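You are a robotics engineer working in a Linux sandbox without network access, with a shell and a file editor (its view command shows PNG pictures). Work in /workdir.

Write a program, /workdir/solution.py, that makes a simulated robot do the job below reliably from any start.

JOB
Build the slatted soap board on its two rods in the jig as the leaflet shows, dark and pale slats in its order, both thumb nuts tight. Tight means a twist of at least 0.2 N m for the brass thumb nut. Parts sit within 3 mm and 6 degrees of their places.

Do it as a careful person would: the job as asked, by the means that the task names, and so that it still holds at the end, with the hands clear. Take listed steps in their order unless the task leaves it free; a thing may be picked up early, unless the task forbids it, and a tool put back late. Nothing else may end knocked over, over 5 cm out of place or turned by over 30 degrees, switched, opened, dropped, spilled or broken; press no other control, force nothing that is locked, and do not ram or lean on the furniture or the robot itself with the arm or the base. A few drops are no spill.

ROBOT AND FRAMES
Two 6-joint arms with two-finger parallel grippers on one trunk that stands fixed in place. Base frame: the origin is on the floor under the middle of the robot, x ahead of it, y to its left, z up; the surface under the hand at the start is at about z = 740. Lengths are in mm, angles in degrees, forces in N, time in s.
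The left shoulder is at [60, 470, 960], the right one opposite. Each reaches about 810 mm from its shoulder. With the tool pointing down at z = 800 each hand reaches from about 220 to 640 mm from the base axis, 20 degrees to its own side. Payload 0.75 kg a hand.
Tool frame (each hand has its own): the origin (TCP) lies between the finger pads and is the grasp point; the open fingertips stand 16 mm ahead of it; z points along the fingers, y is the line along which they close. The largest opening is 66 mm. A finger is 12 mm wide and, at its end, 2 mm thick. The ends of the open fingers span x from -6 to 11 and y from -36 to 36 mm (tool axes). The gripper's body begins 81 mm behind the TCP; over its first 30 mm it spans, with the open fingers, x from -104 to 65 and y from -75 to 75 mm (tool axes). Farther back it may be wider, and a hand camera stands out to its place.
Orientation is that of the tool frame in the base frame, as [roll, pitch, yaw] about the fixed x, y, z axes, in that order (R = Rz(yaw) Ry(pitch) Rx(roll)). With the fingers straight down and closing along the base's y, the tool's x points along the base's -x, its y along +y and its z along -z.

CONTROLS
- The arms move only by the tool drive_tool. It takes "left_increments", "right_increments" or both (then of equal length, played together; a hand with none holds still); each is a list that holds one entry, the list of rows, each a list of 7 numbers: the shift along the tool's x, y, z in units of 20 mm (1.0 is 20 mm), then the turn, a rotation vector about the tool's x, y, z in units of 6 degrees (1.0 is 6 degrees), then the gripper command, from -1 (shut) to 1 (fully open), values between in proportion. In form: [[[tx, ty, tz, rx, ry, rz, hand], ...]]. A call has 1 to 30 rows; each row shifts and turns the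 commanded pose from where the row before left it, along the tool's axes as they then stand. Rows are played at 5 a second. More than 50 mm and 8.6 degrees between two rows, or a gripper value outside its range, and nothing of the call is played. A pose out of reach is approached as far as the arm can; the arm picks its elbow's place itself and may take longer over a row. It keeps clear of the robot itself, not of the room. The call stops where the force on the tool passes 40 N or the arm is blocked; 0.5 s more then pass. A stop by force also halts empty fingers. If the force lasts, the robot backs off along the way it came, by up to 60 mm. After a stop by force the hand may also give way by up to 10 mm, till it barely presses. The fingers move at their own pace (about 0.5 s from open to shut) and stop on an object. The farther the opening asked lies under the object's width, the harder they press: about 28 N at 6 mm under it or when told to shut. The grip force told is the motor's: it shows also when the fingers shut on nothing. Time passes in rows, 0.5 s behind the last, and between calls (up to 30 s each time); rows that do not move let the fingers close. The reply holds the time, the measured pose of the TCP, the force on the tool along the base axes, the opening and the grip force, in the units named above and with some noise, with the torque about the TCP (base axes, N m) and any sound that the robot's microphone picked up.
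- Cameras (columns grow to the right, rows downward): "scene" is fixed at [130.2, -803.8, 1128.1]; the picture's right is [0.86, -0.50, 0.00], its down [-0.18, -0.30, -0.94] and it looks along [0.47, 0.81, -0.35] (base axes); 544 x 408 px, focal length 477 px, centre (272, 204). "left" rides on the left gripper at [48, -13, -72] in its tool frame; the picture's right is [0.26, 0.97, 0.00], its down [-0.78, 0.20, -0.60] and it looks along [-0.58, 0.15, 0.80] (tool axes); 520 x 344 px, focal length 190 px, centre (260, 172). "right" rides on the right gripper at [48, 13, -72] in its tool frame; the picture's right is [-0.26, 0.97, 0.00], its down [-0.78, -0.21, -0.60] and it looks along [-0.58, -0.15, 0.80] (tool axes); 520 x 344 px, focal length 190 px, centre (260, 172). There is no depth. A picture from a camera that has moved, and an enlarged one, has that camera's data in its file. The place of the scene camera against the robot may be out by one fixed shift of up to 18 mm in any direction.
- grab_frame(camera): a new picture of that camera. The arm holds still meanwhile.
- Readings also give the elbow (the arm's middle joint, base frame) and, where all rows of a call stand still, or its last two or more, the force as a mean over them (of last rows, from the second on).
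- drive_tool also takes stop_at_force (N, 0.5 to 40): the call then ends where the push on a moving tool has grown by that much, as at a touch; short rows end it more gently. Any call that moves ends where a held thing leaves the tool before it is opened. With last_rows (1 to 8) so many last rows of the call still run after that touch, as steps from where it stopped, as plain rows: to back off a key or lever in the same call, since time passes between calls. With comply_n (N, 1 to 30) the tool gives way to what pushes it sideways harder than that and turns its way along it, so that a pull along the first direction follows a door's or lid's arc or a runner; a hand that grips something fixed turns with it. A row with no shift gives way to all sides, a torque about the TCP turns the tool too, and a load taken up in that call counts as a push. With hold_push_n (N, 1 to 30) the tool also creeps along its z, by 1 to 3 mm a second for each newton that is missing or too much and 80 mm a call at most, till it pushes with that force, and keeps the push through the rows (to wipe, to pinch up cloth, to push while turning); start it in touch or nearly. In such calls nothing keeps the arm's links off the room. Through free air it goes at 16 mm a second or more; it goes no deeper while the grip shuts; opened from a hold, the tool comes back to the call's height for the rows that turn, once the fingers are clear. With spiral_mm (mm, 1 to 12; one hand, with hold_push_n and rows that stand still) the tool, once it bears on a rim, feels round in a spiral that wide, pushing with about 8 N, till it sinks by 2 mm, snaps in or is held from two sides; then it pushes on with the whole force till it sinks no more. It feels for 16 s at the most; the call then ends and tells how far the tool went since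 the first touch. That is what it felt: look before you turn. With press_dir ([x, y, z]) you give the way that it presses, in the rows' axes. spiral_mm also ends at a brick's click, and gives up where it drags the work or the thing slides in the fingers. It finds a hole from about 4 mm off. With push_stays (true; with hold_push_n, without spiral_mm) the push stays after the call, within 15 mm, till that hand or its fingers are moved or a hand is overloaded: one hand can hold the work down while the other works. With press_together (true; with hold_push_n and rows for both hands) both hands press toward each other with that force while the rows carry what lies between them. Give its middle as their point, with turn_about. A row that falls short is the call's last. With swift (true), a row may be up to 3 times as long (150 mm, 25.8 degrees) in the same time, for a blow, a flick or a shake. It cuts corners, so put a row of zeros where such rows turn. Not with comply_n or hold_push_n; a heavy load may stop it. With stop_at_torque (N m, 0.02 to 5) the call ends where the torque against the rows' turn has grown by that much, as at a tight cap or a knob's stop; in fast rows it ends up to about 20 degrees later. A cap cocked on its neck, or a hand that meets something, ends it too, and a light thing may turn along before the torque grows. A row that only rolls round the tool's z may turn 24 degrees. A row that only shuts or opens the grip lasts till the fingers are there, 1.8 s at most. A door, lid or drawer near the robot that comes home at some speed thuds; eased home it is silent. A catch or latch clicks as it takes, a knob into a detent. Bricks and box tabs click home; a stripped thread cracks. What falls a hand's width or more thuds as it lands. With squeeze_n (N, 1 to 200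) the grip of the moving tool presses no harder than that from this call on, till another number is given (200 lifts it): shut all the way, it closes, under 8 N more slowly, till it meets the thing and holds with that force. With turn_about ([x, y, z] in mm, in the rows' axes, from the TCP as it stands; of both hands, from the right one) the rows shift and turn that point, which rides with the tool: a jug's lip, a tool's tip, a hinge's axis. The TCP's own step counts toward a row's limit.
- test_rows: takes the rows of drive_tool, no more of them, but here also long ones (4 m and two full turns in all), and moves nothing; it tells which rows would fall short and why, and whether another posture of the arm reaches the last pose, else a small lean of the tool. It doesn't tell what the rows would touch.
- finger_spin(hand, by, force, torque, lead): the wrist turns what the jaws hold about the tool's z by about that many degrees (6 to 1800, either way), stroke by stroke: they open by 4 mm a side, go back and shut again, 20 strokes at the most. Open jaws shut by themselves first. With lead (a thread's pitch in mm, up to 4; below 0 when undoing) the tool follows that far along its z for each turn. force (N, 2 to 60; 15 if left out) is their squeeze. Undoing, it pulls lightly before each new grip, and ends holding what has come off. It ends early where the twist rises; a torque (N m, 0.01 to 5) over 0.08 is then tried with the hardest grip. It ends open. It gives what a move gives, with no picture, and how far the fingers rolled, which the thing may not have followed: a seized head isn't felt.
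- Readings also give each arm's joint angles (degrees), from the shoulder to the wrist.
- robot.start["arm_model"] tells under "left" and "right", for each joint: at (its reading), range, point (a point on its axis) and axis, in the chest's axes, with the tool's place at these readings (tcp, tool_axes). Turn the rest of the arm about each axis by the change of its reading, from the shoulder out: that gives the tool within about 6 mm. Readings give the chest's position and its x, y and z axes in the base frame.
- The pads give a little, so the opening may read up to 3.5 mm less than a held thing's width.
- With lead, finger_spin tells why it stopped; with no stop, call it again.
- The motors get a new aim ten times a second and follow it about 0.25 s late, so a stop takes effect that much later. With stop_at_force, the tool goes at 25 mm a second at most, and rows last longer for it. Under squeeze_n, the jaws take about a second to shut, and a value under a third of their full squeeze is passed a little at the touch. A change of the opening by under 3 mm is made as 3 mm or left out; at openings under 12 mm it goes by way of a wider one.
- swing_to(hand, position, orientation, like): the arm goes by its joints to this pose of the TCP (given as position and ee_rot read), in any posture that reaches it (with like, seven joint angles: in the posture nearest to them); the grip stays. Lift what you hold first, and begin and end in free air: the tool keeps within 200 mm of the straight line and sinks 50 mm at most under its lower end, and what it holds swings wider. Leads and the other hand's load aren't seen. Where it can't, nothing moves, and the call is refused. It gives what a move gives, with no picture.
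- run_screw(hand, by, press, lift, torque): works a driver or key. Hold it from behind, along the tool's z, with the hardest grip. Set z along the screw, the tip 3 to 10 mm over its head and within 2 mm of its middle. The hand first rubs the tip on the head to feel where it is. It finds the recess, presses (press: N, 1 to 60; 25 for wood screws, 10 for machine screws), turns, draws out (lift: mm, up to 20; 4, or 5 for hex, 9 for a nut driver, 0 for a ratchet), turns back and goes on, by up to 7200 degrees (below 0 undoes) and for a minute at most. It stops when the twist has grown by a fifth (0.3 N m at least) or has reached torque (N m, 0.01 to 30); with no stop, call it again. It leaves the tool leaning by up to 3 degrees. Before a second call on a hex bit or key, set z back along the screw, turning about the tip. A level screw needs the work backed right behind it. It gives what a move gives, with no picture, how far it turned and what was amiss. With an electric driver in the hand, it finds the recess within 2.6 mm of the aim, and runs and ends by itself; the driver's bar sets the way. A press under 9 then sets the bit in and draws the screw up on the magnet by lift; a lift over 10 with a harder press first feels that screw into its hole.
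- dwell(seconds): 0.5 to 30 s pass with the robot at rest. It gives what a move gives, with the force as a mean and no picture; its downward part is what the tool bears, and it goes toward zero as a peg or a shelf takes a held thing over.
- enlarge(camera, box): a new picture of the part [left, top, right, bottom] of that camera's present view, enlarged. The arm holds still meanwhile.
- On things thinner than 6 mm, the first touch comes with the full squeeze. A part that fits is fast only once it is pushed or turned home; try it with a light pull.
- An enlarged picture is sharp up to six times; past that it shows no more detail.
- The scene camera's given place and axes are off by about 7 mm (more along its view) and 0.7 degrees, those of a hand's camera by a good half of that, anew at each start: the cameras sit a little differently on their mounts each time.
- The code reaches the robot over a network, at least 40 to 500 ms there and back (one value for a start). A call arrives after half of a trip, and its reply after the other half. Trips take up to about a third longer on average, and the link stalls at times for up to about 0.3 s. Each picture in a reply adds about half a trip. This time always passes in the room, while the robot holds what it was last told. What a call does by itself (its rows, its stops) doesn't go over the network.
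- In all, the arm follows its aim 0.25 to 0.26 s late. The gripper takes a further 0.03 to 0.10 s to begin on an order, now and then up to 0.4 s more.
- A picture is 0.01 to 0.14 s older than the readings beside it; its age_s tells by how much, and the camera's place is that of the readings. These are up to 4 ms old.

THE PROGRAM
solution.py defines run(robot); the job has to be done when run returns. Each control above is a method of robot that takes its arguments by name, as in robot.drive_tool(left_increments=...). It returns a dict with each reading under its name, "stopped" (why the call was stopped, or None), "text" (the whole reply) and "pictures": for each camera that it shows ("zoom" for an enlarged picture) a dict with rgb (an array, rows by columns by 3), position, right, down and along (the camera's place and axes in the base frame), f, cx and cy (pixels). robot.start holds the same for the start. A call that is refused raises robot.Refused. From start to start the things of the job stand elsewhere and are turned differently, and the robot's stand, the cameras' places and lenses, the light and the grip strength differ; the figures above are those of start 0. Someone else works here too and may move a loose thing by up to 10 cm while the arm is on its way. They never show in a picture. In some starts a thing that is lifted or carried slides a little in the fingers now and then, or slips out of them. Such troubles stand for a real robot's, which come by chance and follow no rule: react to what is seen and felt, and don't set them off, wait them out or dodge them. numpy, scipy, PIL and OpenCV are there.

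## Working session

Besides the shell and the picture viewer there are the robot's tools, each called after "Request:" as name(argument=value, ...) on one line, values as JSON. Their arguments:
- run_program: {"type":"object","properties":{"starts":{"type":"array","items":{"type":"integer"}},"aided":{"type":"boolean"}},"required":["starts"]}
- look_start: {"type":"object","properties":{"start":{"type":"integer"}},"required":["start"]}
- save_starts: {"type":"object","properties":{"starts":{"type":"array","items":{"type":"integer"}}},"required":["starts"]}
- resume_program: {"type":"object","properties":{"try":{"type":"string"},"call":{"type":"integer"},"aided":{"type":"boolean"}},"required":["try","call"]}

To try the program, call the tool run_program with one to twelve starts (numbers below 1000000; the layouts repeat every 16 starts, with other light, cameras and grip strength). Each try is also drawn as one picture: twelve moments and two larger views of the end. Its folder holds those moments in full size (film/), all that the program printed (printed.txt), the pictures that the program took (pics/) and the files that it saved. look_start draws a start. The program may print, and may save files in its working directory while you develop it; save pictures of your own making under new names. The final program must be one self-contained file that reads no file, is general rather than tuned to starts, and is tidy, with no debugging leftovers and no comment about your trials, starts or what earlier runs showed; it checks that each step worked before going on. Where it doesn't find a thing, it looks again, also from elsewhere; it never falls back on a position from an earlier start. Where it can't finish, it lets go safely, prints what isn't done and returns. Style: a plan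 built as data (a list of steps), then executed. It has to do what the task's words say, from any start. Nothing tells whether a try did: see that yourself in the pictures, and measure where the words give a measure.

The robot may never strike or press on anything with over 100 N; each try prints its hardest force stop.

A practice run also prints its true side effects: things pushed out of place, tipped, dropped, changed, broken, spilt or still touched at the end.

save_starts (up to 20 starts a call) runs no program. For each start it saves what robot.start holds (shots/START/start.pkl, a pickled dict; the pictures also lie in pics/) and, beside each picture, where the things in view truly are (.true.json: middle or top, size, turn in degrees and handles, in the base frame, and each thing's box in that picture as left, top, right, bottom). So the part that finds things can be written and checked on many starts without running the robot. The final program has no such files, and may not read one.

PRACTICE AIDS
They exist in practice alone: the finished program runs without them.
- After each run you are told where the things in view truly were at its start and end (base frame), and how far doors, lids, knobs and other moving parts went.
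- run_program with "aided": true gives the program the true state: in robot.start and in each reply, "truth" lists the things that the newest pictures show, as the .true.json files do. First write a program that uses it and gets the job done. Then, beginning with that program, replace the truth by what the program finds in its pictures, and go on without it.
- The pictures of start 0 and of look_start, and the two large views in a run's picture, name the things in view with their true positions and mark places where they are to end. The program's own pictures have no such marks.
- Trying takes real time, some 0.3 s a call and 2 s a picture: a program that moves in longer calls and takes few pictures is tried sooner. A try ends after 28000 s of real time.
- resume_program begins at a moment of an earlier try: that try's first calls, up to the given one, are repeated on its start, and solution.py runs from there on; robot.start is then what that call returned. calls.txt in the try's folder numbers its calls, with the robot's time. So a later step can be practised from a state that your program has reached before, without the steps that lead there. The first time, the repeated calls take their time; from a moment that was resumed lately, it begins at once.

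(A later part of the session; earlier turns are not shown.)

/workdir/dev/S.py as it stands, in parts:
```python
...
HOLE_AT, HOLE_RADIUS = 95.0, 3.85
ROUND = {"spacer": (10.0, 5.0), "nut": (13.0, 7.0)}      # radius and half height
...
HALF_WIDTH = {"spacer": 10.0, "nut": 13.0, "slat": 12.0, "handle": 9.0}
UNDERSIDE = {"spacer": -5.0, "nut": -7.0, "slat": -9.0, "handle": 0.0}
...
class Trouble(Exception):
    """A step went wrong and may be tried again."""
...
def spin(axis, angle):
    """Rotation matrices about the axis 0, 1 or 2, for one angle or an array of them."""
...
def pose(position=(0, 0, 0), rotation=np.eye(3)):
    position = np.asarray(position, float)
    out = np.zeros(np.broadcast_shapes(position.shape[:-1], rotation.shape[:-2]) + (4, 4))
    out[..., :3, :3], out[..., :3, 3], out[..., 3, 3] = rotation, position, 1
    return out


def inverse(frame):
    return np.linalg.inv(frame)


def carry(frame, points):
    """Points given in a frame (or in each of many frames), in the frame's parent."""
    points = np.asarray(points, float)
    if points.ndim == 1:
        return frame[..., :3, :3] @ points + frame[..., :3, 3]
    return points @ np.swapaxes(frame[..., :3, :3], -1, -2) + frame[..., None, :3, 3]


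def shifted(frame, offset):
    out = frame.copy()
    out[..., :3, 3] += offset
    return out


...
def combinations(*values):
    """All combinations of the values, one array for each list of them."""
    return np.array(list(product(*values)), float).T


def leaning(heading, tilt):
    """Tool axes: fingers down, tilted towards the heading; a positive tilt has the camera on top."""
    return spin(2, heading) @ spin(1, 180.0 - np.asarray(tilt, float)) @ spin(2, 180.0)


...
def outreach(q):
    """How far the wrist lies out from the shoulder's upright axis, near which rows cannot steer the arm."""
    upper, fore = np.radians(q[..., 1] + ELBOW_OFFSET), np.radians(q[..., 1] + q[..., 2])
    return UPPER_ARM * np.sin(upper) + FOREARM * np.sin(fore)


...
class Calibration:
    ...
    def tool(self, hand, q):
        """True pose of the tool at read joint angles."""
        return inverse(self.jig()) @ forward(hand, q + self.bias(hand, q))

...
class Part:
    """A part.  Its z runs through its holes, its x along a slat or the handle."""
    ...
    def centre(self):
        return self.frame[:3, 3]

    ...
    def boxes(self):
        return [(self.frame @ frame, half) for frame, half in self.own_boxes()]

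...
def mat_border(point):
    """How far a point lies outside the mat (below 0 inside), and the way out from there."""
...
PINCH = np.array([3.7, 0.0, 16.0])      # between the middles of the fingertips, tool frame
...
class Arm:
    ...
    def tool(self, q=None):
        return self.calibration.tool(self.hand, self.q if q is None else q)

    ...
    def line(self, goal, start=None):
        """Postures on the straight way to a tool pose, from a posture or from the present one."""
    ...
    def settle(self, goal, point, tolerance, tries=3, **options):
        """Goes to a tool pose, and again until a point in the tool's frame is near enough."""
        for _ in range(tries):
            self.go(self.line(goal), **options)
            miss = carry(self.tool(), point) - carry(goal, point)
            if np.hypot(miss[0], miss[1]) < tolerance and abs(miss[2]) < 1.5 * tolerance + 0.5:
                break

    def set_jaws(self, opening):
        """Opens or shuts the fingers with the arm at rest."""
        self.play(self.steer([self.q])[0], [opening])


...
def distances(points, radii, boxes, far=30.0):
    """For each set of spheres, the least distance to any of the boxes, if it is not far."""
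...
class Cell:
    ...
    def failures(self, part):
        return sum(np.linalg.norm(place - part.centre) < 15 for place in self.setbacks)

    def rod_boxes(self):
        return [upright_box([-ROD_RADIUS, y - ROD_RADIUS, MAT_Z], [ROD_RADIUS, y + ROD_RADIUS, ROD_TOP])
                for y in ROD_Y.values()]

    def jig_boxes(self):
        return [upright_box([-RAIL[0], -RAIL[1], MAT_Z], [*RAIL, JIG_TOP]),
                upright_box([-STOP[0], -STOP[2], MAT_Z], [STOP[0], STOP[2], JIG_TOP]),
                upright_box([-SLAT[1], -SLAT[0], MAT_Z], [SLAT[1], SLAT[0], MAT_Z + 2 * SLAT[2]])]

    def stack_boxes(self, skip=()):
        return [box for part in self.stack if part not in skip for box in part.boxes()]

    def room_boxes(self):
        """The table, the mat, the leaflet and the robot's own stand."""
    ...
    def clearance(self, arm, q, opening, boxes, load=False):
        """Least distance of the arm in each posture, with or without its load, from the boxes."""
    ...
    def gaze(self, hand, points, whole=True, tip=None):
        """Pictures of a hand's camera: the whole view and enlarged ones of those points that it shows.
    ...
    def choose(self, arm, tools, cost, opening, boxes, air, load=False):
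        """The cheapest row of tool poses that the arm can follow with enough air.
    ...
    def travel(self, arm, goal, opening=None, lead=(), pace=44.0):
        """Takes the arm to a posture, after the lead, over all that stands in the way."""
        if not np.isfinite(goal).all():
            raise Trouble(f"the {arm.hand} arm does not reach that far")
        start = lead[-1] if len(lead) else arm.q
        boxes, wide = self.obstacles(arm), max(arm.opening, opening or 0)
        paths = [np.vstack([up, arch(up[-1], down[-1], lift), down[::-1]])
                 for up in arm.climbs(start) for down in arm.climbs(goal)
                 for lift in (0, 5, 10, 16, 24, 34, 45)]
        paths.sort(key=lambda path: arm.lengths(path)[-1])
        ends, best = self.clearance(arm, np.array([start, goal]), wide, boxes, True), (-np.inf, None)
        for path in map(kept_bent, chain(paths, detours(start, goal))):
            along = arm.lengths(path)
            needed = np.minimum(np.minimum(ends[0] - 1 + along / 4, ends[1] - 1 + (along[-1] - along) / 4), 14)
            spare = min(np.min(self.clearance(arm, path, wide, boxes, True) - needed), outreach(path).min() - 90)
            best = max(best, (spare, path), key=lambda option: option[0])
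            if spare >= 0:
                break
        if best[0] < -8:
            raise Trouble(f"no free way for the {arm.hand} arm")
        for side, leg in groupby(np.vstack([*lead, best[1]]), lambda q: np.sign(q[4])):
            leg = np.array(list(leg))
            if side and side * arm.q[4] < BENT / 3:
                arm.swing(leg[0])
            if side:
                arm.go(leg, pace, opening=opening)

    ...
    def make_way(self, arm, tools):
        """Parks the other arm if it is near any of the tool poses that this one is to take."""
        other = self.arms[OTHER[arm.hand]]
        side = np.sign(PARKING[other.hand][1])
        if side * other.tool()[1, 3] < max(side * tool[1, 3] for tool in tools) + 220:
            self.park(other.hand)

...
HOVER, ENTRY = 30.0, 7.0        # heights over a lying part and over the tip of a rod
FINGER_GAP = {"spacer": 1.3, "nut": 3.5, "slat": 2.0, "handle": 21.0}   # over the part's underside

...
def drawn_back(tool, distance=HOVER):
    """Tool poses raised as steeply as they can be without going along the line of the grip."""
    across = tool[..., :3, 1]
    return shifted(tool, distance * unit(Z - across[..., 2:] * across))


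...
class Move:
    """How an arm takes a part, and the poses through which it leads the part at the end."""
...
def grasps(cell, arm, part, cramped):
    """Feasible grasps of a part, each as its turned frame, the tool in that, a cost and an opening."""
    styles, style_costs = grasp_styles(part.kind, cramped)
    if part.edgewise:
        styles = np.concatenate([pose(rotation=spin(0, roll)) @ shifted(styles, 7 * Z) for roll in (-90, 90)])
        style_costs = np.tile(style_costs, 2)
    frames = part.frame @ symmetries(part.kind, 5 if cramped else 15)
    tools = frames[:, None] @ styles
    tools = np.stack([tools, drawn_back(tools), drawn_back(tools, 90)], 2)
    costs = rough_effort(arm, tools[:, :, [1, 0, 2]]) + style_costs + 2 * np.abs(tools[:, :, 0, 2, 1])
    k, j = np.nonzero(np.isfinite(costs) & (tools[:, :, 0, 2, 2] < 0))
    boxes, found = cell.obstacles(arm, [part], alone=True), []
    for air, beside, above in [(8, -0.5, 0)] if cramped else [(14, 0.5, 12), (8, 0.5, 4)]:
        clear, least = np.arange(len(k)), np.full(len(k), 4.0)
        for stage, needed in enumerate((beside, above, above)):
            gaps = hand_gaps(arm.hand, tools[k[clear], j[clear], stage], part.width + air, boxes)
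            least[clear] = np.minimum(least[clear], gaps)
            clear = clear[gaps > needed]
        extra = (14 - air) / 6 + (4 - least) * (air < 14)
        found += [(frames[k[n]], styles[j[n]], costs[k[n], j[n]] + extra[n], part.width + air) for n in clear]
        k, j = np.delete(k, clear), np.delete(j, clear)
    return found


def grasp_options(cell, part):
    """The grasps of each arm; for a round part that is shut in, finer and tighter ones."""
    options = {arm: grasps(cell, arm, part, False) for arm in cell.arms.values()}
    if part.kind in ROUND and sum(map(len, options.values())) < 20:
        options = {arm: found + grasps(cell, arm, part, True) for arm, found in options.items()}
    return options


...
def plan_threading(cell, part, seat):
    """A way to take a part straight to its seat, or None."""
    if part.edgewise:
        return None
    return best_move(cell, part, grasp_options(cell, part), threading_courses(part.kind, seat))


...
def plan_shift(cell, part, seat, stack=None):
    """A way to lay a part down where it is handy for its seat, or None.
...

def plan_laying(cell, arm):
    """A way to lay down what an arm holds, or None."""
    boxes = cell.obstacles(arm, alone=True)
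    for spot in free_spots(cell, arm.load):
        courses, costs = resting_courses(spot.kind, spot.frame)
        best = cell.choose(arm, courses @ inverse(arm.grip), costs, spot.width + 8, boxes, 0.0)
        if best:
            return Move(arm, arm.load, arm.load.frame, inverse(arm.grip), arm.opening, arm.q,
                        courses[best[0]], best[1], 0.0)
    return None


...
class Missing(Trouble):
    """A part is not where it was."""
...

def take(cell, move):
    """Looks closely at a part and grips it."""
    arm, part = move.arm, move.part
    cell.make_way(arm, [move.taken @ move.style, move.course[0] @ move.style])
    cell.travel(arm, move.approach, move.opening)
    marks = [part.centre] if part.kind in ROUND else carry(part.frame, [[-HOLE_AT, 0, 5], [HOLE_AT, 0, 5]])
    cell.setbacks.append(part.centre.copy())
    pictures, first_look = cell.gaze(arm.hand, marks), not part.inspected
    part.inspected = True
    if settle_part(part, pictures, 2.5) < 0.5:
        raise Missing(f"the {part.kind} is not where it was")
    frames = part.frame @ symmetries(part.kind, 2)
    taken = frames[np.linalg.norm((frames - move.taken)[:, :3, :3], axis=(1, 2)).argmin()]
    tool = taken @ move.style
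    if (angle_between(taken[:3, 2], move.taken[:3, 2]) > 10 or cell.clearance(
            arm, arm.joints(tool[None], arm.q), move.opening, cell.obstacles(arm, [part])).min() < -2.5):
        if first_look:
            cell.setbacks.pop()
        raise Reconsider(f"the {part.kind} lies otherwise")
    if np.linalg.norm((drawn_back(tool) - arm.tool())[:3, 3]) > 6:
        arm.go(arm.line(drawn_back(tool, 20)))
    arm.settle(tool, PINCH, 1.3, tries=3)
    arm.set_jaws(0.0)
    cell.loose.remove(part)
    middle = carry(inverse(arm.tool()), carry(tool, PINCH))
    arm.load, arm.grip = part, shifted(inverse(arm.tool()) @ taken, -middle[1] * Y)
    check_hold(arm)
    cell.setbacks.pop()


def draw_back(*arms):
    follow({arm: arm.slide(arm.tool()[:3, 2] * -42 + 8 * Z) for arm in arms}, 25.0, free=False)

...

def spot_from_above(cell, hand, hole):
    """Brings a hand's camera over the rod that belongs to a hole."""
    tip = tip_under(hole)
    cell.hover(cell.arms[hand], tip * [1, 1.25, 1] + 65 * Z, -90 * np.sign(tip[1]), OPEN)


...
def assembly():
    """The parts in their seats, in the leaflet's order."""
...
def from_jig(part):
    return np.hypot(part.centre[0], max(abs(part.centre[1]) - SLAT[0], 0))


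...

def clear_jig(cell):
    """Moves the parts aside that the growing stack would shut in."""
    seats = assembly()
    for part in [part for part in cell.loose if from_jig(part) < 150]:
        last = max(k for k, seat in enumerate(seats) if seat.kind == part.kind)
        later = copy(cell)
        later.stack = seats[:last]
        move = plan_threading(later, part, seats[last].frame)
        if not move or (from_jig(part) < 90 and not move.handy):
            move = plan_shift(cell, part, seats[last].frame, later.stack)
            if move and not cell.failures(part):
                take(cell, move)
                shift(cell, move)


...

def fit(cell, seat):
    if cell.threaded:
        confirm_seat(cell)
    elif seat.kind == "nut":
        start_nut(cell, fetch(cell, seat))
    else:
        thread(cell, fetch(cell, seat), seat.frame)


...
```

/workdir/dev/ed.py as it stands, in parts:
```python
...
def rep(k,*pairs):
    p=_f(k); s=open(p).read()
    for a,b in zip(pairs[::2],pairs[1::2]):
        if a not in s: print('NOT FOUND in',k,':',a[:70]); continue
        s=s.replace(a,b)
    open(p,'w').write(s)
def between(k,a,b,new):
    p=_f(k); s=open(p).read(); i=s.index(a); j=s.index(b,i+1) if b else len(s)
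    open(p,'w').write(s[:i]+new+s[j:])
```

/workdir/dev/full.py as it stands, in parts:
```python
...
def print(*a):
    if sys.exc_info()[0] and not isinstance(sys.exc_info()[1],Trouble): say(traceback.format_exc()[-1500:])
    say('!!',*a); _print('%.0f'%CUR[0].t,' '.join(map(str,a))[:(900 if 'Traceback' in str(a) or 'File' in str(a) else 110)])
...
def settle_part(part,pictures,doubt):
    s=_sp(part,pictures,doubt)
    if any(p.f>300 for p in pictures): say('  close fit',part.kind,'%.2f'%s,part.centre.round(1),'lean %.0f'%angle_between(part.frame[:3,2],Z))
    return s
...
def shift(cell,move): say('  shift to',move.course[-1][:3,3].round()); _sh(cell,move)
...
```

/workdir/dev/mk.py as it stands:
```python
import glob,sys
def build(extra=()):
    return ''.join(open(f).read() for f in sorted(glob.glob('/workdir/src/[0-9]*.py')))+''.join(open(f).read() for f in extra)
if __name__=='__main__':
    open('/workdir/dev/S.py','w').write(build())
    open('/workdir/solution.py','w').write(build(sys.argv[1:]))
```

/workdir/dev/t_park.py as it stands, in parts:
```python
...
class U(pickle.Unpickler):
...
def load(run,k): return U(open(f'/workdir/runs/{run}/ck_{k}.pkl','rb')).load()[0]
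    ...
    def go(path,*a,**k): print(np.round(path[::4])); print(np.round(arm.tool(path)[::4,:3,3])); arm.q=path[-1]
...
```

```bash
cd /workdir; cat src/40_parts*
```

```text
# ---------------------------------------------------------------------------------------------
# The parts and how they are found


def cylinder_edges(radius, low, high, eye, inner, outer, count=36, step=2.0):
    """Outline of a cylinder about the z axis, as seen from the eye."""
    rows, distance = [], np.hypot(eye[0], eye[1])
    for height, cap_shows in ((high, eye[2] > high), (low, eye[2] < low)):
        ring = edge_ring(height * Z, radius, inner, outer, count)
        rows.append(ring[(ring[:, 6:9] @ eye > radius) != cap_shows])
    if distance > 1.5 * radius:
        for side in (-1, 1):
            out = spin(2, side * np.degrees(np.arccos(radius / distance))) @ unit(eye * [1, 1, 0])
            rows.append(edge_line(radius * out + low * Z, radius * out + high * Z, out, inner,
                                  outer, step))
    return np.vstack(rows)


def hole_edges(centre, radius, around, within=ANY, count=16):
    ring = edge_ring(centre, radius, around, within, count)
    ring[:, 6:9] *= -1
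    return ring


def spacer_edges(eye, close):
    """Outline of a spacer and, in a close view, the rim of its face and both ends of its bore."""
    radius, half = ROUND["spacer"]
    if not close:
        return cylinder_edges(radius, -half, half, eye, DULL, ANY)
    face = half * np.sign(eye[2]) * Z
    rim, bore = edge_ring(face, radius, GREY, ANY, 36), hole_edges(-0.86 * face, 3.75, ANY, BRIGHTER)
    rays = (eye - bore[:, :3]) / (eye[2] - bore[:, 2:3])
    through = np.linalg.norm((bore[:, :3] + 1.72 * face[2] * rays)[:, :2], axis=1) < 3.2
    rows = [cylinder_edges(radius, -half, half, eye, GREY, ANY), rim[rim[:, 6:9] @ eye > radius]]
    if abs(unit(eye)[2]) > 0.4:
        rows += [hole_edges(face, 4.55, GREY, DARKER, 24), bore[through]]
    return np.vstack(rows)


def handle_edges(eye):
    """Outline of the handle, its holes and, seen from above its middle, the ends of its bar."""
    rows, (foot, low), (bar, high) = [], HANDLE_LINE[-1], HANDLE_LINE[3]
    for side in (-1, 1):
        y, sink = side * HANDLE_HALF_WIDTH, HANDLE_THICK * (side * eye[1] > HANDLE_HALF_WIDTH)
        rows += [edge_line([a[0], y, a[1] - sink], [b[0], y, b[1] - sink], side * Y, GREY, ANY, 3.0)
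                 for a, b in zip(HANDLE_LINE, HANDLE_LINE[1:])]
        ends = [(foot, low - HANDLE_THICK * (side * eye[0] > foot))] + [(bar, high)] * int(abs(eye[0]) < 35)
        rows += [edge_line([side * x, -7, z], [side * x, 7, z], side * X, GREY, ANY, 1.2) for x, z in ends]
        rows.append(hole_edges([side * HOLE_AT, 0, HANDLE_THICK], HOLE_RADIUS + 0.3, GREY))
    return np.vstack(rows)


def box_corners(half):
    return np.array([[x, y, z] for x in (-1, 1) for y in (-1, 1) for z in (-1, 1)]) * half


@dataclass(eq=False)
class Part:
    """A part.  Its z runs through its holes, its x along a slat or the handle."""
    kind: str                       # "spacer", "nut", "slat" or "handle"
    frame: np.ndarray
    shade: str = ""                 # of a slat: "dark" or "pale"
    awkward: bool = False           # whether it was last found to lie badly for the hands
    inspected: bool = False         # whether it has been seen from close by
    edgewise: bool = False          # whether a slat was found on its narrow side

    @property
    def centre(self):
        return self.frame[:3, 3]

    @property
    def width(self):
        return 2 * (SLAT[2] if self.edgewise else HALF_WIDTH[self.kind])

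    def own_holes(self):
        """The lower ends of the holes, in the part's own frame."""
        places = [0.0] if self.kind in ROUND else [-HOLE_AT, HOLE_AT]
        return np.array([[x, 0.0, UNDERSIDE[self.kind]] for x in places])

    def holes(self):
        return carry(self.frame, self.own_holes())

    def own_edges(self, eye, focal=0.0):
        """Edges seen from the eye, in the part's own frame."""
        close = focal > 2 * np.linalg.norm(eye)
        if self.kind == "spacer":
            return spacer_edges(eye, close)
        if self.kind == "nut":
            radius, half = ROUND["nut"]
            if close and abs(unit(eye)[2]) > 0.4:
                return edge_ring(half * np.sign(eye[2]) * Z, NUT_FACE, NOT_TEAL, ANY, 60)
            return cylinder_edges(radius - 0.4, NUT_COLLAR - half, half, eye, WOOD, NOT_WOOD)
        if self.kind == "slat":
            rows = [box_outline(-SLAT, SLAT, eye, WARM, ANY, (2, 3), 3, 4, False),
                    box_outline(-SLAT, SLAT, eye, WARM, ANY, (0, 1), 2, 1.5, False)]
            if abs(eye[2]) > 30:
                rows += [hole_edges([side * HOLE_AT, 0, np.sign(eye[2]) * SLAT[2]], HOLE_RADIUS, WARM, DARKER,
                                    32 if close else 12) for side in (-1, 1)]
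            return np.vstack(rows)
        return handle_edges(eye)

    def own_boxes(self):
        """Boxes that fill the part, each a frame and half sizes, in the part's own frame."""
        if self.kind == "slat":
            return [(pose(), SLAT)]
        if self.kind in ROUND:
            return [(pose(), np.array(ROUND[self.kind])[[0, 0, 1]])]
        boxes = []
        for a, b in zip(HANDLE_LINE, HANDLE_LINE[1:]):
            (x, z), (run, rise) = (a + b) / 2, b - a
            boxes.append((pose([x, 0, z], spin(1, -np.degrees(np.arctan2(rise, run))))
                          @ pose(-HANDLE_THICK / 2 * Z),
                          np.array([np.hypot(run, rise) / 2, HANDLE_HALF_WIDTH, HANDLE_THICK / 2])))
        return boxes

    def boxes(self):
        return [(self.frame @ frame, half) for frame, half in self.own_boxes()]

    def outline(self, picture, margin=0):
        if self.kind in ROUND:
            radius, half = ROUND[self.kind]
            rims = [edge_ring(z * Z, radius, ANY, ANY, 16)[:, :3] for z in (-half, half)]
            return picture.outline(carry(self.frame, np.vstack(rims)), margin)
        return boxes_outline(picture, self.boxes(), margin)


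def boxes_outline(picture, boxes, margin=0):
    mask = np.zeros_like(picture.hidden)
    for frame, half in boxes:
        mask |= picture.outline(carry(frame, box_corners(half)), margin)
    return mask


def fit_part(part, pictures, cover, tries=3):
    """The part's best pose near its given one, and the share of its edges that then fit.

    cover is the covariance of its shift along, and its turn about, its own axes.
    """
    def observe(step):
        frame = part.frame @ nudged(pose(), step)
        return [Sight(picture, picture.visible(edges_in(frame, part.own_edges(carry(
            inverse(frame), picture.camera[:3, 3]), picture.f))), frame[:3, 3],
            np.kron(np.eye(2), part.frame[:3, :3]), worth=60) for picture in pictures]

    step, _, counts = best_fit(np.zeros(6), cover, observe, tries=tries)
    fitting, total = counts.sum(0)
    return part.frame @ nudged(pose(), step), fitting / max(total, 20)


def find_tip(picture, near):
    """Where a picture shows the bright flat end of a rod, about a point; None if it does not."""
    span = np.arange(-40, 41) * 0.15
    centres, score = near + np.dstack(np.meshgrid(span, span, [0.0], indexing="ij")), 0.0
    for out in edge_ring(0 * Z, 1.0, ANY, ANY, 16)[:, :3]:
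        inner, outer = (picture.sample(picture.project(centres + radius * out)).mean(-1)
                        for radius in (1.5, 2.3))
        score = score + np.tanh((inner - outer) / 30) / 16
    score *= picture.shows(picture.project(centres))
    best = centres[np.unravel_index(score.argmax(), score.shape)]
    weight = np.maximum(score - 0.8 * score.max(), 0) * (np.linalg.norm(centres - best, axis=-1) < 1)
    return np.tensordot(weight / weight.sum(), centres, 2) if score.max() > 0.45 else None


def mat_border(point):
    """How far a point lies outside the mat (below 0 inside), and the way out from there."""
    middle, corner = (MAT_LOW + MAT_HIGH) / 2, 12.0
    beyond = np.abs(point[:2] - middle) - (MAT_HIGH - MAT_LOW) / 2 + corner
    out = np.maximum(beyond, 0) if beyond.max() > 0 else 1.0 * (beyond == beyond.max())
    return (np.linalg.norm(np.maximum(beyond, 0)) + min(beyond.max(), 0) - corner,
            np.r_[unit(out * np.sign(point[:2] - middle)), 0])


def resting_poses(part, doubt):
    """Ways in which a part can rest about where it is: pairs of a pose and its spread."""
    if part.centre[2] > ROD_TOP - 30:
        return [(part.frame, [doubt, doubt, 1.5, 2.0, 1.0, doubt / 2])]
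    outside, out = mat_border(part.centre)
    if part.kind in ROUND:
        radius, half = ROUND[part.kind]
        ways = [(MAT_Z, 0, 1.0)] if outside < 5 else []
        if outside > -4:
            ways += [(TABLE_Z, 0, 1.0), (TABLE_Z, 33, 9.0), (TABLE_Z, 90, 6.0)]
        poses = []
        for level, lean, play in ways:
            height = level + radius * np.sin(np.radians(lean)) + half * np.cos(np.radians(lean))
            axes = spin(2, np.degrees(np.arctan2(out[1], out[0]))) @ spin(1, lean)
            poses.append((pose([*part.centre[:2], height], axes), [doubt] * 3 + [play, play, 0.1]))
        return poses
    along = unit(part.frame[:3, 0] * [1, 1, 0])
    axes = np.column_stack([along, np.cross(Z, along), Z])
    lift = SLAT[2] if part.kind == "slat" else 0.0
    poses = [(pose([*part.centre[:2], MAT_Z + lift], axes), [doubt, doubt, 0.7, 0.5, 0.2, doubt / 2])]
    if part.kind == "slat" and outside > -6:
        poses = (poses if outside < 6 else []) + [
            (pose([*part.centre[:2], TABLE_Z + lift], axes), [doubt, doubt, 0.7, 0.5, 0.2, doubt / 2]),
            (pose([*part.centre[:2], MAT_Z + lift - 3], axes), [doubt, doubt, 2.5, 12, 1.5, doubt / 2])]
    return poses


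def tumbled_poses(part, doubt):
    """Ways to rest after a fall: a spacer on its side, a slat on its side or across something."""
    if part.kind == "spacer" and mat_border(part.centre)[0] < 0:
        return [(pose([*part.centre[:2], MAT_Z + ROUND["spacer"][0]], spin(2, heading) @ spin(1, 90)),
                 [doubt] * 3 + [12.0, 1.0, 0.1]) for heading in range(0, 180, 30)]
    if part.kind == "slat":
        flat = resting_poses(part, doubt)[0][0]
        edgewise = flat @ pose((SLAT[1] - SLAT[2]) * Z, spin(0, 90))
        return [(edgewise, [doubt, 0.7, doubt, 0.5, doubt / 2, 0.2])] + [
            (flat @ pose(SLAT[2] * Z, spin(1, pitch)), [doubt + 2, doubt + 2, 6.0, 8.0, 2.5, doubt / 2])
            for pitch in (-5, 0, 5)]
    return []


def settle_part(part, pictures, doubt):
    """Fits a lying part to the pictures in each way that it can rest; returns the share that fits."""
    fits = []
    for poses, odds in ((resting_poses(part, doubt), 0.0), (tumbled_poses(part, doubt), 0.12)):
        if max((share for share, _ in fits), default=0.0) > 0.8:
            break
        for k, (frame, spread) in enumerate(poses):
            cover = np.diag(np.square(spread))
            if part.kind in ROUND:
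                cover[:3, :3] = frame[:3, :3].T @ np.diag([doubt, doubt, 0.7]) ** 2 @ frame[:3, :3]
            frame, share = fit_part(Part(part.kind, frame), pictures, cover)
            fits.append((share - (odds or 0.02 * k), frame))
    share, part.frame = max(fits, key=lambda fit: fit[0])
    part.edgewise = part.kind == "slat" and abs(part.frame[2, 1]) > 0.7
    return share


class Floor:
    """Maps of the mat and its surroundings, as the pictures show them on a level plane."""

    CELL, BORDER, LEVEL = 2.0, 130.0, MAT_Z + 10.0

    def __init__(self, pictures, known):
        axes = [np.arange(low - self.BORDER, high + self.BORDER, self.CELL)
                for low, high in zip(MAT_LOW, MAT_HIGH)]
        self.grid = np.stack(np.meshgrid(*axes, indexing="ij"), -1)
        points = np.dstack([self.grid, np.full(self.grid.shape[:2], self.LEVEL)])
        self.views = []
        for picture in pictures:
            pixels, steep = picture.project(points), unit(picture.camera[:3, 3] - points)[..., 2]
            seen = picture.shows(pixels) & (picture.local(points)[..., 2] > 30) & (steep > 0.5)
            self.views.append((picture, pixels, colour_classes(picture.sample(pixels)),
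                               (seen * steep ** 4).astype(np.float32)))
        self.explain(known)

    def explain(self, boxes):
        """Leaves what shows these boxes out of all later maps."""
        for picture, pixels, _, weight in self.views:
            weight *= picture.sample(pixels, boxes_outline(picture, boxes, 1)) == 0

    def share(self, colour, margin):
        """How far each place up to a margin outside the mat shows a class of colours."""
        total = sum(classes[..., colour] * weight for _, _, classes, weight in self.views)
        inside = np.all((self.grid > MAT_LOW - margin) & (self.grid < MAT_HIGH + margin), -1)
        inside &= self.grid[..., 0] > TABLE_FRONT + 14
        return total * inside / (sum(view[3] for view in self.views) + np.float32(0.01))

    def best_strip(self, share, length, width):
        """Score and pose of the strip that best covers a colour and has none of it beside it."""
        small = cv2.resize(share, None, fx=0.5, fy=0.5, interpolation=cv2.INTER_AREA)
        size, best = int(np.hypot(*small.shape)), (0.0, None)
        cells, middle = np.array([length, width]) / (2 * self.CELL), np.array(small.shape) / 2 - 0.5
        for heading in np.arange(0, 180, 2.5):
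            axes = spin(2, heading)
            place = np.column_stack([axes[:2, :2], middle - axes[:2, :2] @ [size / 2, size / 2]])
            turned = cv2.warpAffine(small, place[::-1], (size, size),
                                    flags=cv2.INTER_LINEAR | cv2.WARP_INVERSE_MAP)
            inner, wider = (cv2.blur(turned, tuple(int(n) | 1 for n in cells + more))
                            for more in ((0, -1), (6, 7)))
            _, score, _, peak = cv2.minMaxLoc(1.5 * inner - wider)
            if score > best[0]:
                index = 2 * (place @ [*peak, 1]) + 0.5
                best = (score, pose([*(self.grid[0, 0] + self.CELL * index), MAT_Z], axes))
        return best

    def discs(self, share, radius):
        """Places where a disc covers a colour and has none of it around it, best first."""
        away = self.CELL * np.hypot(*np.mgrid[-11:12, -11:12])
        inner, ring = away < radius - 1.5, (away > radius + 5) & (away < radius + 10)
        score = cv2.filter2D(share, -1, (inner / inner.sum() - ring / ring.sum()).astype(np.float32))
        peaks = (score > 0.4) & (score >= cv2.dilate(score, np.ones((9, 9))))
        return self.grid[peaks][np.argsort(-score[peaks])]


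def best_views(part, pictures, count=2):
    """The pictures that show most of a part, and from nearest."""
    def merit(picture):
        edges = edges_in(part.frame, part.own_edges(300 * Z))
        return ((len(picture.visible(edges)) / len(edges)) ** 2 * picture.f
                / np.linalg.norm(part.centre - picture.camera[:3, 3]) ** 2)

    return sorted(pictures, key=merit, reverse=True)[:count]


def slat_shade(part, pictures):
    """Dark or pale, by the colour of the slat's top."""
    points = carry(part.frame, [[x, 0, 0] for x in range(-85, 86, 5)]) + SLAT[2] * Z
    colours = np.vstack([picture.sample(picture.project(points)[None])[0][
        picture.shows(picture.project(points))] for picture in pictures])
    return "dark" if np.median(chroma(colours)[0]) > 0.22 else "pale"


def candidates(floor, kind):
    """Rough poses at which the maps suggest a part of a kind, the likeliest first."""
    if kind in ROUND:
        radius, half = ROUND[kind]
        for place in floor.discs(floor.share(WOOD if kind == "nut" else DULL, 38), radius):
            yield pose([*place, MAT_Z + half])
        return
    for _ in range(8 if kind == "slat" else 3):
        score, frame = (floor.best_strip(floor.share(NOT_TEAL, -6), 214, 18) if kind == "handle" else
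                        floor.best_strip(np.maximum(floor.share(WARM, -6), floor.share(WOOD, 100)), 260, 24))
        if score < 0.4:
            return
        yield frame


def find_parts(pictures, fixed):
    """All loose parts that the pictures show; fixed holds the boxes of the jig and its stack."""
    parts = []
    for kind in ("slat", "handle", "nut", "spacer"):
        floor = Floor(pictures, fixed + [box for part in parts for box in part.boxes()])
        for frame in candidates(floor, kind):
            part = Part(kind, frame)
            views = best_views(part, pictures)
            if (settle_part(part, views, 2.5 if kind in ROUND else 5.0) > (0.48 if kind in ROUND else 0.55)
                    and all(np.linalg.norm(part.centre - other.centre) > 14 for other in parts)):
                part.shade = slat_shade(part, views) if kind == "slat" else ""
                parts.append(part)
            floor.explain(part.boxes())
    return parts
```

```bash
cd /workdir/dev; cat ed.py; grep -n "FINGER\b" -A6 ../src/20_vision.py | head -40; cp -r ../src /tmp/src_025; for r in 1015 1016 1017 1019; do echo == $r; cat ../runs/025_start$r/printed.txt | cut -c1-150 | head -14; grep -E 'strokes|shift' ../runs/025_start$r/log.txt; grep -c . ../runs/025_start$r/calls.txt; ls ../runs/025_start$r/pics | grep -c png; done
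```

```text
import glob
def _f(k): return glob.glob(f'/workdir/src/{k}*.py')[0]
def rep(k,*pairs):
    p=_f(k); s=open(p).read()
    for a,b in zip(pairs[::2],pairs[1::2]):
        if a not in s: print('NOT FOUND in',k,':',a[:70]); continue
        s=s.replace(a,b)
    open(p,'w').write(s)
def between(k,a,b,new):
    p=_f(k); s=open(p).read(); i=s.index(a); j=s.index(b,i+1) if b else len(s)
    open(p,'w').write(s[:i]+new+s[j:])
== 1015
109 move aside what the stack would shut in: an arm was stopped: stopped in row 24 (right hand): the force on the 
144 move aside what the stack would shut in: an arm was stopped: stopped in row 26 (right hand): the force on the 
179 move aside what the stack would shut in: an arm was stopped: stopped in row 25 (right hand): the force on the 
559 put a dark slat on both rods at 841 mm: the slat is not where it was
760 put a spacer on the right rod at 883 mm: the spacer lies otherwise
969 put a thumb nut on the right rod: the nut lies otherwise
1210 A thumb nut has taken a twist of about 0.30 N m.
1210 put a thumb nut on the left rod: no nut is to be had
1240 put a thumb nut on the left rod: no nut is to be had
1265 put a thumb nut on the left rod: no nut is to be had
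1292 put a thumb nut on the left rod: no nut is to be had
1315 put a thumb nut on the left rod: no nut is to be had
1341 put a thumb nut on the left rod: no nut is to be had
1366 put a thumb nut on the left rod: no nut is to be had
992 #591   strokes right 70 tilt 30
777
271
== 1016
1257 A thumb nut has taken a twist of about 0.45 N m.
1691 A thumb nut has taken a twist of about 0.33 N m.
1748 A thumb nut has taken a twist of about 0.43 N m.
1755 The soap board is built and both thumb nuts are tight.
112 #57   shift to [-160.   30.  755.]
140 #72   shift to [-160.  -20.  755.]
1018 #571   strokes right 60 tilt 42
1312 #694   strokes left 30 tilt 50
1691 #907   strokes right 60 tilt 42
949
228
== 1017
947 A thumb nut has taken a twist of about 0.37 N m.
1252 A thumb nut has taken a twist of about 0.40 N m.
1297 A thumb nut has taken a twist of about 0.34 N m.
1308 The soap board is built and both thumb nuts are tight.
101 #52   shift to [ -85. -145.  755.]
588 #379   shift to [-85. 130. 758.]
733 #488   strokes right 60 tilt 38
962 #594   shift to [-85.  55. 759.]
1005 #622   strokes left 60 tilt 42
1252 #776   strokes right 60 tilt 34
820
219
== 1019
637 put a spacer on the left rod at 883 mm: no spacer is to be had
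685 put a spacer on the left rod at 883 mm: the spacer is not where it was
707 put a spacer on the left rod at 883 mm: no spacer is to be had
732 put a spacer on the left rod at 883 mm: no spacer is to be had
767 put a spacer on the left rod at 883 mm: the spacer is not where it was
792 put a spacer on the left rod at 883 mm: no spacer is to be had
816 put a spacer on the left rod at 883 mm: no spacer is to be had
822 Not done: put a spacer on the left rod at 883 mm; put a dark slat on both rods at 897 mm; put a handle on both
516
194
```

```bash
cd /workdir/dev; grep -n -i "finger" ../src/[23]*.py | head; grep -n "^FINGER" -A14 ../src/[23]*.py
cat > e1.py <<'E'
from ed import *
# travel: a graze is better than a hit
between('60',"            spare = min(np.min(self.clearance(arm, path","        for side, leg in groupby",
'''            gaps = self.clearance(arm, path, wide, boxes, True)
            overlap = max(min(*ends, 1) - 1 - gaps.min(), 0)
            spare = min(np.min(gaps - needed) - 4 * overlap, 2 * (outreach(path).min() - 90))
            best = max(best, (spare, path), key=lambda option: option[0])
            if spare >= 0:
                break
        if best[0] < -13:
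            raise Trouble(f"no free way for the {arm.hand} arm")
''')
rep('70',"[(8, -0.5, 0)] if cramped","[(8, -0.5, 3)] if cramped")
rep('70','''def plan_laying(cell, arm):''','''def pushing_styles(kind):
    """Poses of the tool in a round part's frame from which both fingertips push it along x, and their costs."""
    tilt, lean, heading = combinations(range(-10, 47, 8), (-12, 0, 12), (0, 180))
    radius, up, aside = HALF_WIDTH[kind], np.radians(tilt), np.radians(lean)
    height = UNDERSIDE[kind] + FINGER_GAP[kind] + 4.75 * np.abs(np.sin(up)) + FORK * radius * np.abs(np.sin(aside))
    tips = np.column_stack([-radius * np.sqrt(1 - FORK ** 2) - 4.75 * np.cos(up) - RUN_UP, 0 * up, height])
    styles = pose(tips, spin(0, lean) @ leaning(0, tilt) @ spin(2, heading)) @ pose(-PINCH)
    return styles, ((tilt - 22) / 25) ** 2 + np.abs(lean) / 12 + heading / 180


def plan_push(cell, part):
    """A way to push a round part that is shut in along the mat, to where it can be gripped, or None."""
    if part.kind not in ROUND or abs(part.frame[2, 2]) < 0.95:
        return None
    later, moves, opening = copy(cell), [], FORK * part.width
    later.loose = [other for other in cell.loose if other is not part]
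    fixed = cell.jig_boxes() + [box for other in later.loose for box in other.boxes()]
    wide = [(frame, half + [4, 4, 4]) for frame, half in cell.rod_boxes() + cell.stack_boxes()] + [
        (frame, half + [1.5, 1.5, 0]) for frame, half in fixed]
    styles, costs = pushing_styles(part.kind)
    for heading, length in product(range(0, 360, 15), (20, 40, 60, 80)):
        course = pose(part.centre, spin(2, heading)) @ pose(np.linspace(0, length + RUN_UP, 5)[:, None] * X)
        spot = Part(part.kind, course[-1] @ pose(-RUN_UP * X))
        gaps = distances(course[:, None, :3, 3], np.array([part.width / 2]), fixed)
        if gaps.min() < min(gaps[0], 4) - 0.1 or mat_border(spot.centre)[0] > -20:
            continue
        tools = course @ styles[:, None]
        tools = np.concatenate([drawn_back(tools[:, :1]), tools, drawn_back(tools[:, -1:])], 1)
        for arm in cell.arms.values():
            best = cell.choose(arm, tools, costs, opening, cell.room_boxes() + wide, 0.3)
            onward = sorted(option[2] for hand in cell.arms.values() if best
                            for option in grasps(later, hand, spot, False))
            if len(onward) >= ENOUGH:
                moves.append(Move(arm, part, course[0], styles[best[0]], opening, best[1], course, best[1],
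                                  costs[best[0]] + length / 40 + onward[ENOUGH - 1]))
    return min(moves, key=lambda move: move.cost, default=None)


def plan_laying(cell, arm):''',
"sum(map(len, options.values())) < 20","sum(map(len, options.values())) < ENOUGH",
'''FINGER_GAP = {''','''ENOUGH = 20                     # grasps of a round part that is not shut in
FORK, RUN_UP = 0.62, 5.0        # pushing fingers: their opening as a share of the part's width, and their gap to it
FINGER_GAP = {''')
rep('80','''def take(cell, move):
    """Looks closely at a part and grips it."""
    arm, part = move.arm, move.part
    cell.make_way(arm, [move.taken @ move.style, move.course[0] @ move.style])
    cell.travel(arm, move.approach, move.opening)
    marks = [part.centre] if part.kind in ROUND else carry(part.frame, [[-HOLE_AT, 0, 5], [HOLE_AT, 0, 5]])
    cell.setbacks.append(part.centre.copy())
''','''def reach_for(cell, move):
    """Looks closely at a part and brings the fingers to it; returns the part's frame as the hand meets it.

    The place counts as a setback until the caller has succeeded.
    """
    arm, part = move.arm, move.part
    cell.setbacks.append(part.centre.copy())
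    cell.make_way(arm, [move.taken @ move.style, move.course[0] @ move.style])
    cell.travel(arm, move.approach, move.opening)
    marks = [part.centre] if part.kind in ROUND else carry(part.frame, [[-HOLE_AT, 0, 5], [HOLE_AT, 0, 5]])
''','''    arm.settle(tool, PINCH, 1.3, tries=3)
    arm.set_jaws(0.0)
    cell.loose.remove(part)
    middle = carry(inverse(arm.tool()), carry(tool, PINCH))
''','''    arm.settle(tool, PINCH, 1.3, tries=3)
    return taken


def take(cell, move):
    """Grips a lying part."""
    arm, part, taken = move.arm, move.part, reach_for(cell, move)
    arm.set_jaws(0.0)
    cell.loose.remove(part)
    middle = carry(inverse(arm.tool()), carry(taken @ move.style, PINCH))
''','''def spot_from_above(''','''def push(cell, move):
    """Pushes a round part along the mat with both fingertips."""
    arm, part, taken = move.arm, move.part, reach_for(cell, move)
    end = shifted(move.course[-1], (taken - move.taken)[:3, 3])
    arm.go(arm.line(end @ move.style), 7.0, free=False)
    part.frame = end @ pose(-RUN_UP * X)
    arm.go(arm.line(drawn_back(end @ pose(-RUN_UP * X) @ move.style)))
    if settle_part(part, cell.gaze(arm.hand, [part.centre]), 4.0) < 0.5:
        raise Missing(f"the {part.kind} did not go where it was pushed")
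    cell.setbacks.pop()


def spot_from_above(''')
between('90','def clear_jig(cell):','def fit(cell, seat):','''def bring_out(cell, part, seat, stack=None):
    """Moves a part to where it is handy for its seat, if there is a way; one that is shut in is pushed."""
    move = plan_shift(cell, part, seat.frame, stack)
    shove = (not move or cell.failures(part) % 2) and from_jig(part) < 150 and plan_push(cell, part)
    if shove:
        push(cell, shove)
        move = plan_shift(cell, part, seat.frame, stack)
    if move:
        take(cell, move)
        shift(cell, move)
    return bool(move or shove)


def clear_jig(cell):
    """Moves the parts aside that the growing stack would shut in."""
    seats = assembly()
    for part in sorted(cell.loose, key=lambda part: (cell.failures(part), from_jig(part))):
        if from_jig(part) > 150 or cell.failures(part) > 3:
            continue
        last = max(k for k, seat in enumerate(seats) if seat.kind == part.kind)
        later = copy(cell)
        later.stack = seats[:last]
        move = plan_threading(later, part, seats[last].frame)
        if not move or (from_jig(part) < 90 and not move.handy):
            bring_out(cell, part, seats[last], later.stack)


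def fetch(cell, seat):
    """Takes a part for a seat; one that lies awkwardly is first laid down at a better place."""
    parts = [part for part in cell.loose if (part.kind, part.shade) == (seat.kind, seat.shade)]
    parts.sort(key=lambda part: (cell.failures(part), part.awkward, from_jig(part)))
    for _, alike in groupby(parts, cell.failures):
        moves = {}
        for part in alike:
            move = moves[part] = plan_threading(cell, part, seat.frame)
            part.awkward = not (move and move.handy)
            if not part.awkward:
                take(cell, move)
                return move
        for part, move in moves.items():
            if bring_out(cell, part, seat):
                move = plan_threading(cell, part, seat.frame)
            if move:
                take(cell, move)
                return move
    raise Missing(f"no {seat.kind} is to be had")


''')
E
python3 e1.py; python3 mk.py logrobot.py full.py
cat > t_cj.py <<'E'
from t_park import *
import time
np.set_printoptions(precision=1,suppress=True,linewidth=170)
def d(mv): return mv and (mv.arm.hand,round(float(mv.cost),1),mv.approach, 'z',(mv.taken@mv.style)[:3,2].round(2).tolist(),'y',(mv.taken@mv.style)[:3,1].round(2).tolist(),mv.course[-1][:3,3])
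for run in sys.argv[1:]:
    c=load(run,1); seats=m.assembly()
    for part in [p for p in c.loose if m.from_jig(p)<150]:
        t=time.time()
        last=max(k for k,s in enumerate(seats) if s.kind==part.kind)
        later=m.copy(c); later.stack=seats[:last]
        mv=m.plan_threading(later,part,seats[last].frame)
        if not mv or (m.from_jig(part)<90 and not mv.handy):
            o=m.grasp_options(c,part); print(run,part.kind,part.centre.round(),{a.hand:len(v) for a,v in o.items()})
            mv=m.plan_shift(c,part,seats[last].frame,later.stack); print('  shift',d(mv),'%.1fs'%(time.time()-t)); t=time.time()
            mv=m.plan_push(c,part); print('  push',d(mv),'%.1fs'%(time.time()-t))
E
python3 t_cj.py 025_start1019 025_start1015 025_start1016 025_start1017
```

```text
../src/30_calibration.py:6:# Sections of one finger in the tool's frame: z, lowest and highest x, inner and outer face.
../src/30_calibration.py:7:FINGER = np.array([[16.0, -1.06, 8.43, 0.0, 2.8], [-20.0, -14.1, 16.1, 3.6, 17.5],
../src/30_calibration.py:11:def finger_corners(opening, side, sections):
../src/30_calibration.py:12:    return np.array([[x, side * (opening / 2 + y), z] for z, *span in FINGER[sections]
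../src/30_calibration.py:16:def finger_edges(eye, opening, side):
../src/30_calibration.py:17:    """Outline of a fingertip as seen from the eye, in the tool's frame."""
../src/30_calibration.py:18:    corners = finger_corners(opening, side, [0, 1])
../src/30_calibration.py:117:        """How the state moves the camera: against the jig, and against its own fingers."""
../src/30_calibration.py:155:                [finger_edges(self.mount(hand)[:3, 3], opening, side) for side in (-1, 1)])))
../src/30_calibration.py:157:                for k in range(len(FINGER) - 1):
../src/30_calibration.py:7:FINGER = np.array([[16.0, -1.06, 8.43, 0.0, 2.8], [-20.0, -14.1, 16.1, 3.6, 17.5],
../src/30_calibration.py-8-                   [-44.0, -28.0, 29.0, 5.5, 23.0], [-78.0, -21.0, 21.0, 9.0, 23.0]])
../src/30_calibration.py-9-
../src/30_calibration.py-10-
../src/30_calibration.py-11-def finger_corners(opening, side, sections):
../src/30_calibration.py-12-    return np.array([[x, side * (opening / 2 + y), z] for z, *span in FINGER[sections]
../src/30_calibration.py-13-                     for y in span[2:] for x in span[:2]])
../src/30_calibration.py-14-
../src/30_calibration.py-15-
../src/30_calibration.py-16-def finger_edges(eye, opening, side):
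../src/30_calibration.py-17-    """Outline of a fingertip as seen from the eye, in the tool's frame."""
../src/30_calibration.py-18-    corners = finger_corners(opening, side, [0, 1])
../src/30_calibration.py-19-    view = unit(corners.mean(0) - eye)
../src/30_calibration.py-20-    flat = (corners - eye) / ((corners - eye) @ view)[:, None]
../src/30_calibration.py-21-    flat = flat @ np.column_stack([unit(np.cross(view, X)), unit(np.cross(view, Y))])
025_start1019 spacer [ 42. -71. 754.] {'left': 0, 'right': 0}
  shift None 2.6s
  push None 0.9s
025_start1015 nut [ 43.  54. 754.] {'left': 0, 'right': 6}
  shift ('right', 9.9, array([ 44.8,  53.5,  62.9, -30.2,  30.1,  44.5]), 'z', [0.58, 0.21, -0.79], 'y', [-0.34, 0.94, 0.0], array([-135.,  105.,  757.])) 1.8s
  push None 0.5s
025_start1015 spacer [ 90.  -2. 753.] {'left': 0, 'right': 79}
  shift ('right', 0.2, array([  38.6,   53.5,   64.5,  -30.9,   28.2, -135.6]), 'z', [0.6, 0.16, -0.79], 'y', [0.26, -0.97, 0.0], array([-135.,  105.,  755.])) 1.1s
  push ('right', 3.4, array([  38.3,   52.8,   62.4,  -19.3,   37. , -146.1]), 'z', [0.48, 0.13, -0.87], 'y', [0.26, -0.97, 0.0], array([114.3,   4.1, 753.4])) 0.8s
025_start1016 spacer [-58. -17. 753.] {'left': 0, 'right': 376}
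  shift ('right', 0.4, array([ 46. ,  48.1,  71.8, 147.5, -49.6,  79.9]), 'z', [0.48, -0.13, -0.87], 'y', [-0.26, -0.97, 0.0], array([-160.,   30.,  755.])) 1.2s
  push ('right', 2.5, array([28.9, 38. , 96.5, 60.7, 22.4, 96.6]), 'z', [0.31, 0.53, -0.79], 'y', [0.87, -0.5, 0.0], array([-45.3,   4.6, 753.3])) 8.7s
025_start1016 spacer [ 71.  23. 753.] {'left': 0, 'right': 86}
  shift ('right', 2.8, array([33.7, 61.5, 49. , -4.5, 28.9,  7.1]), 'z', [0.58, 0.33, -0.74], 'y', [-0.5, 0.87, -0.0], array([-160.,   30.,  755.])) 1.5s
  push None 0.4s
025_start1017 spacer [ 54.  54. 754.] {'left': 1, 'right': 28}
  shift ('right', 4.6, array([ 48.6,  54.8,  60.1, 160.7, -34. ,  33.8]), 'z', [0.49, 0.29, -0.83], 'y', [0.5, -0.87, -0.0], array([ -85., -145.,  755.])) 2.5s
  push None 0.7s
```

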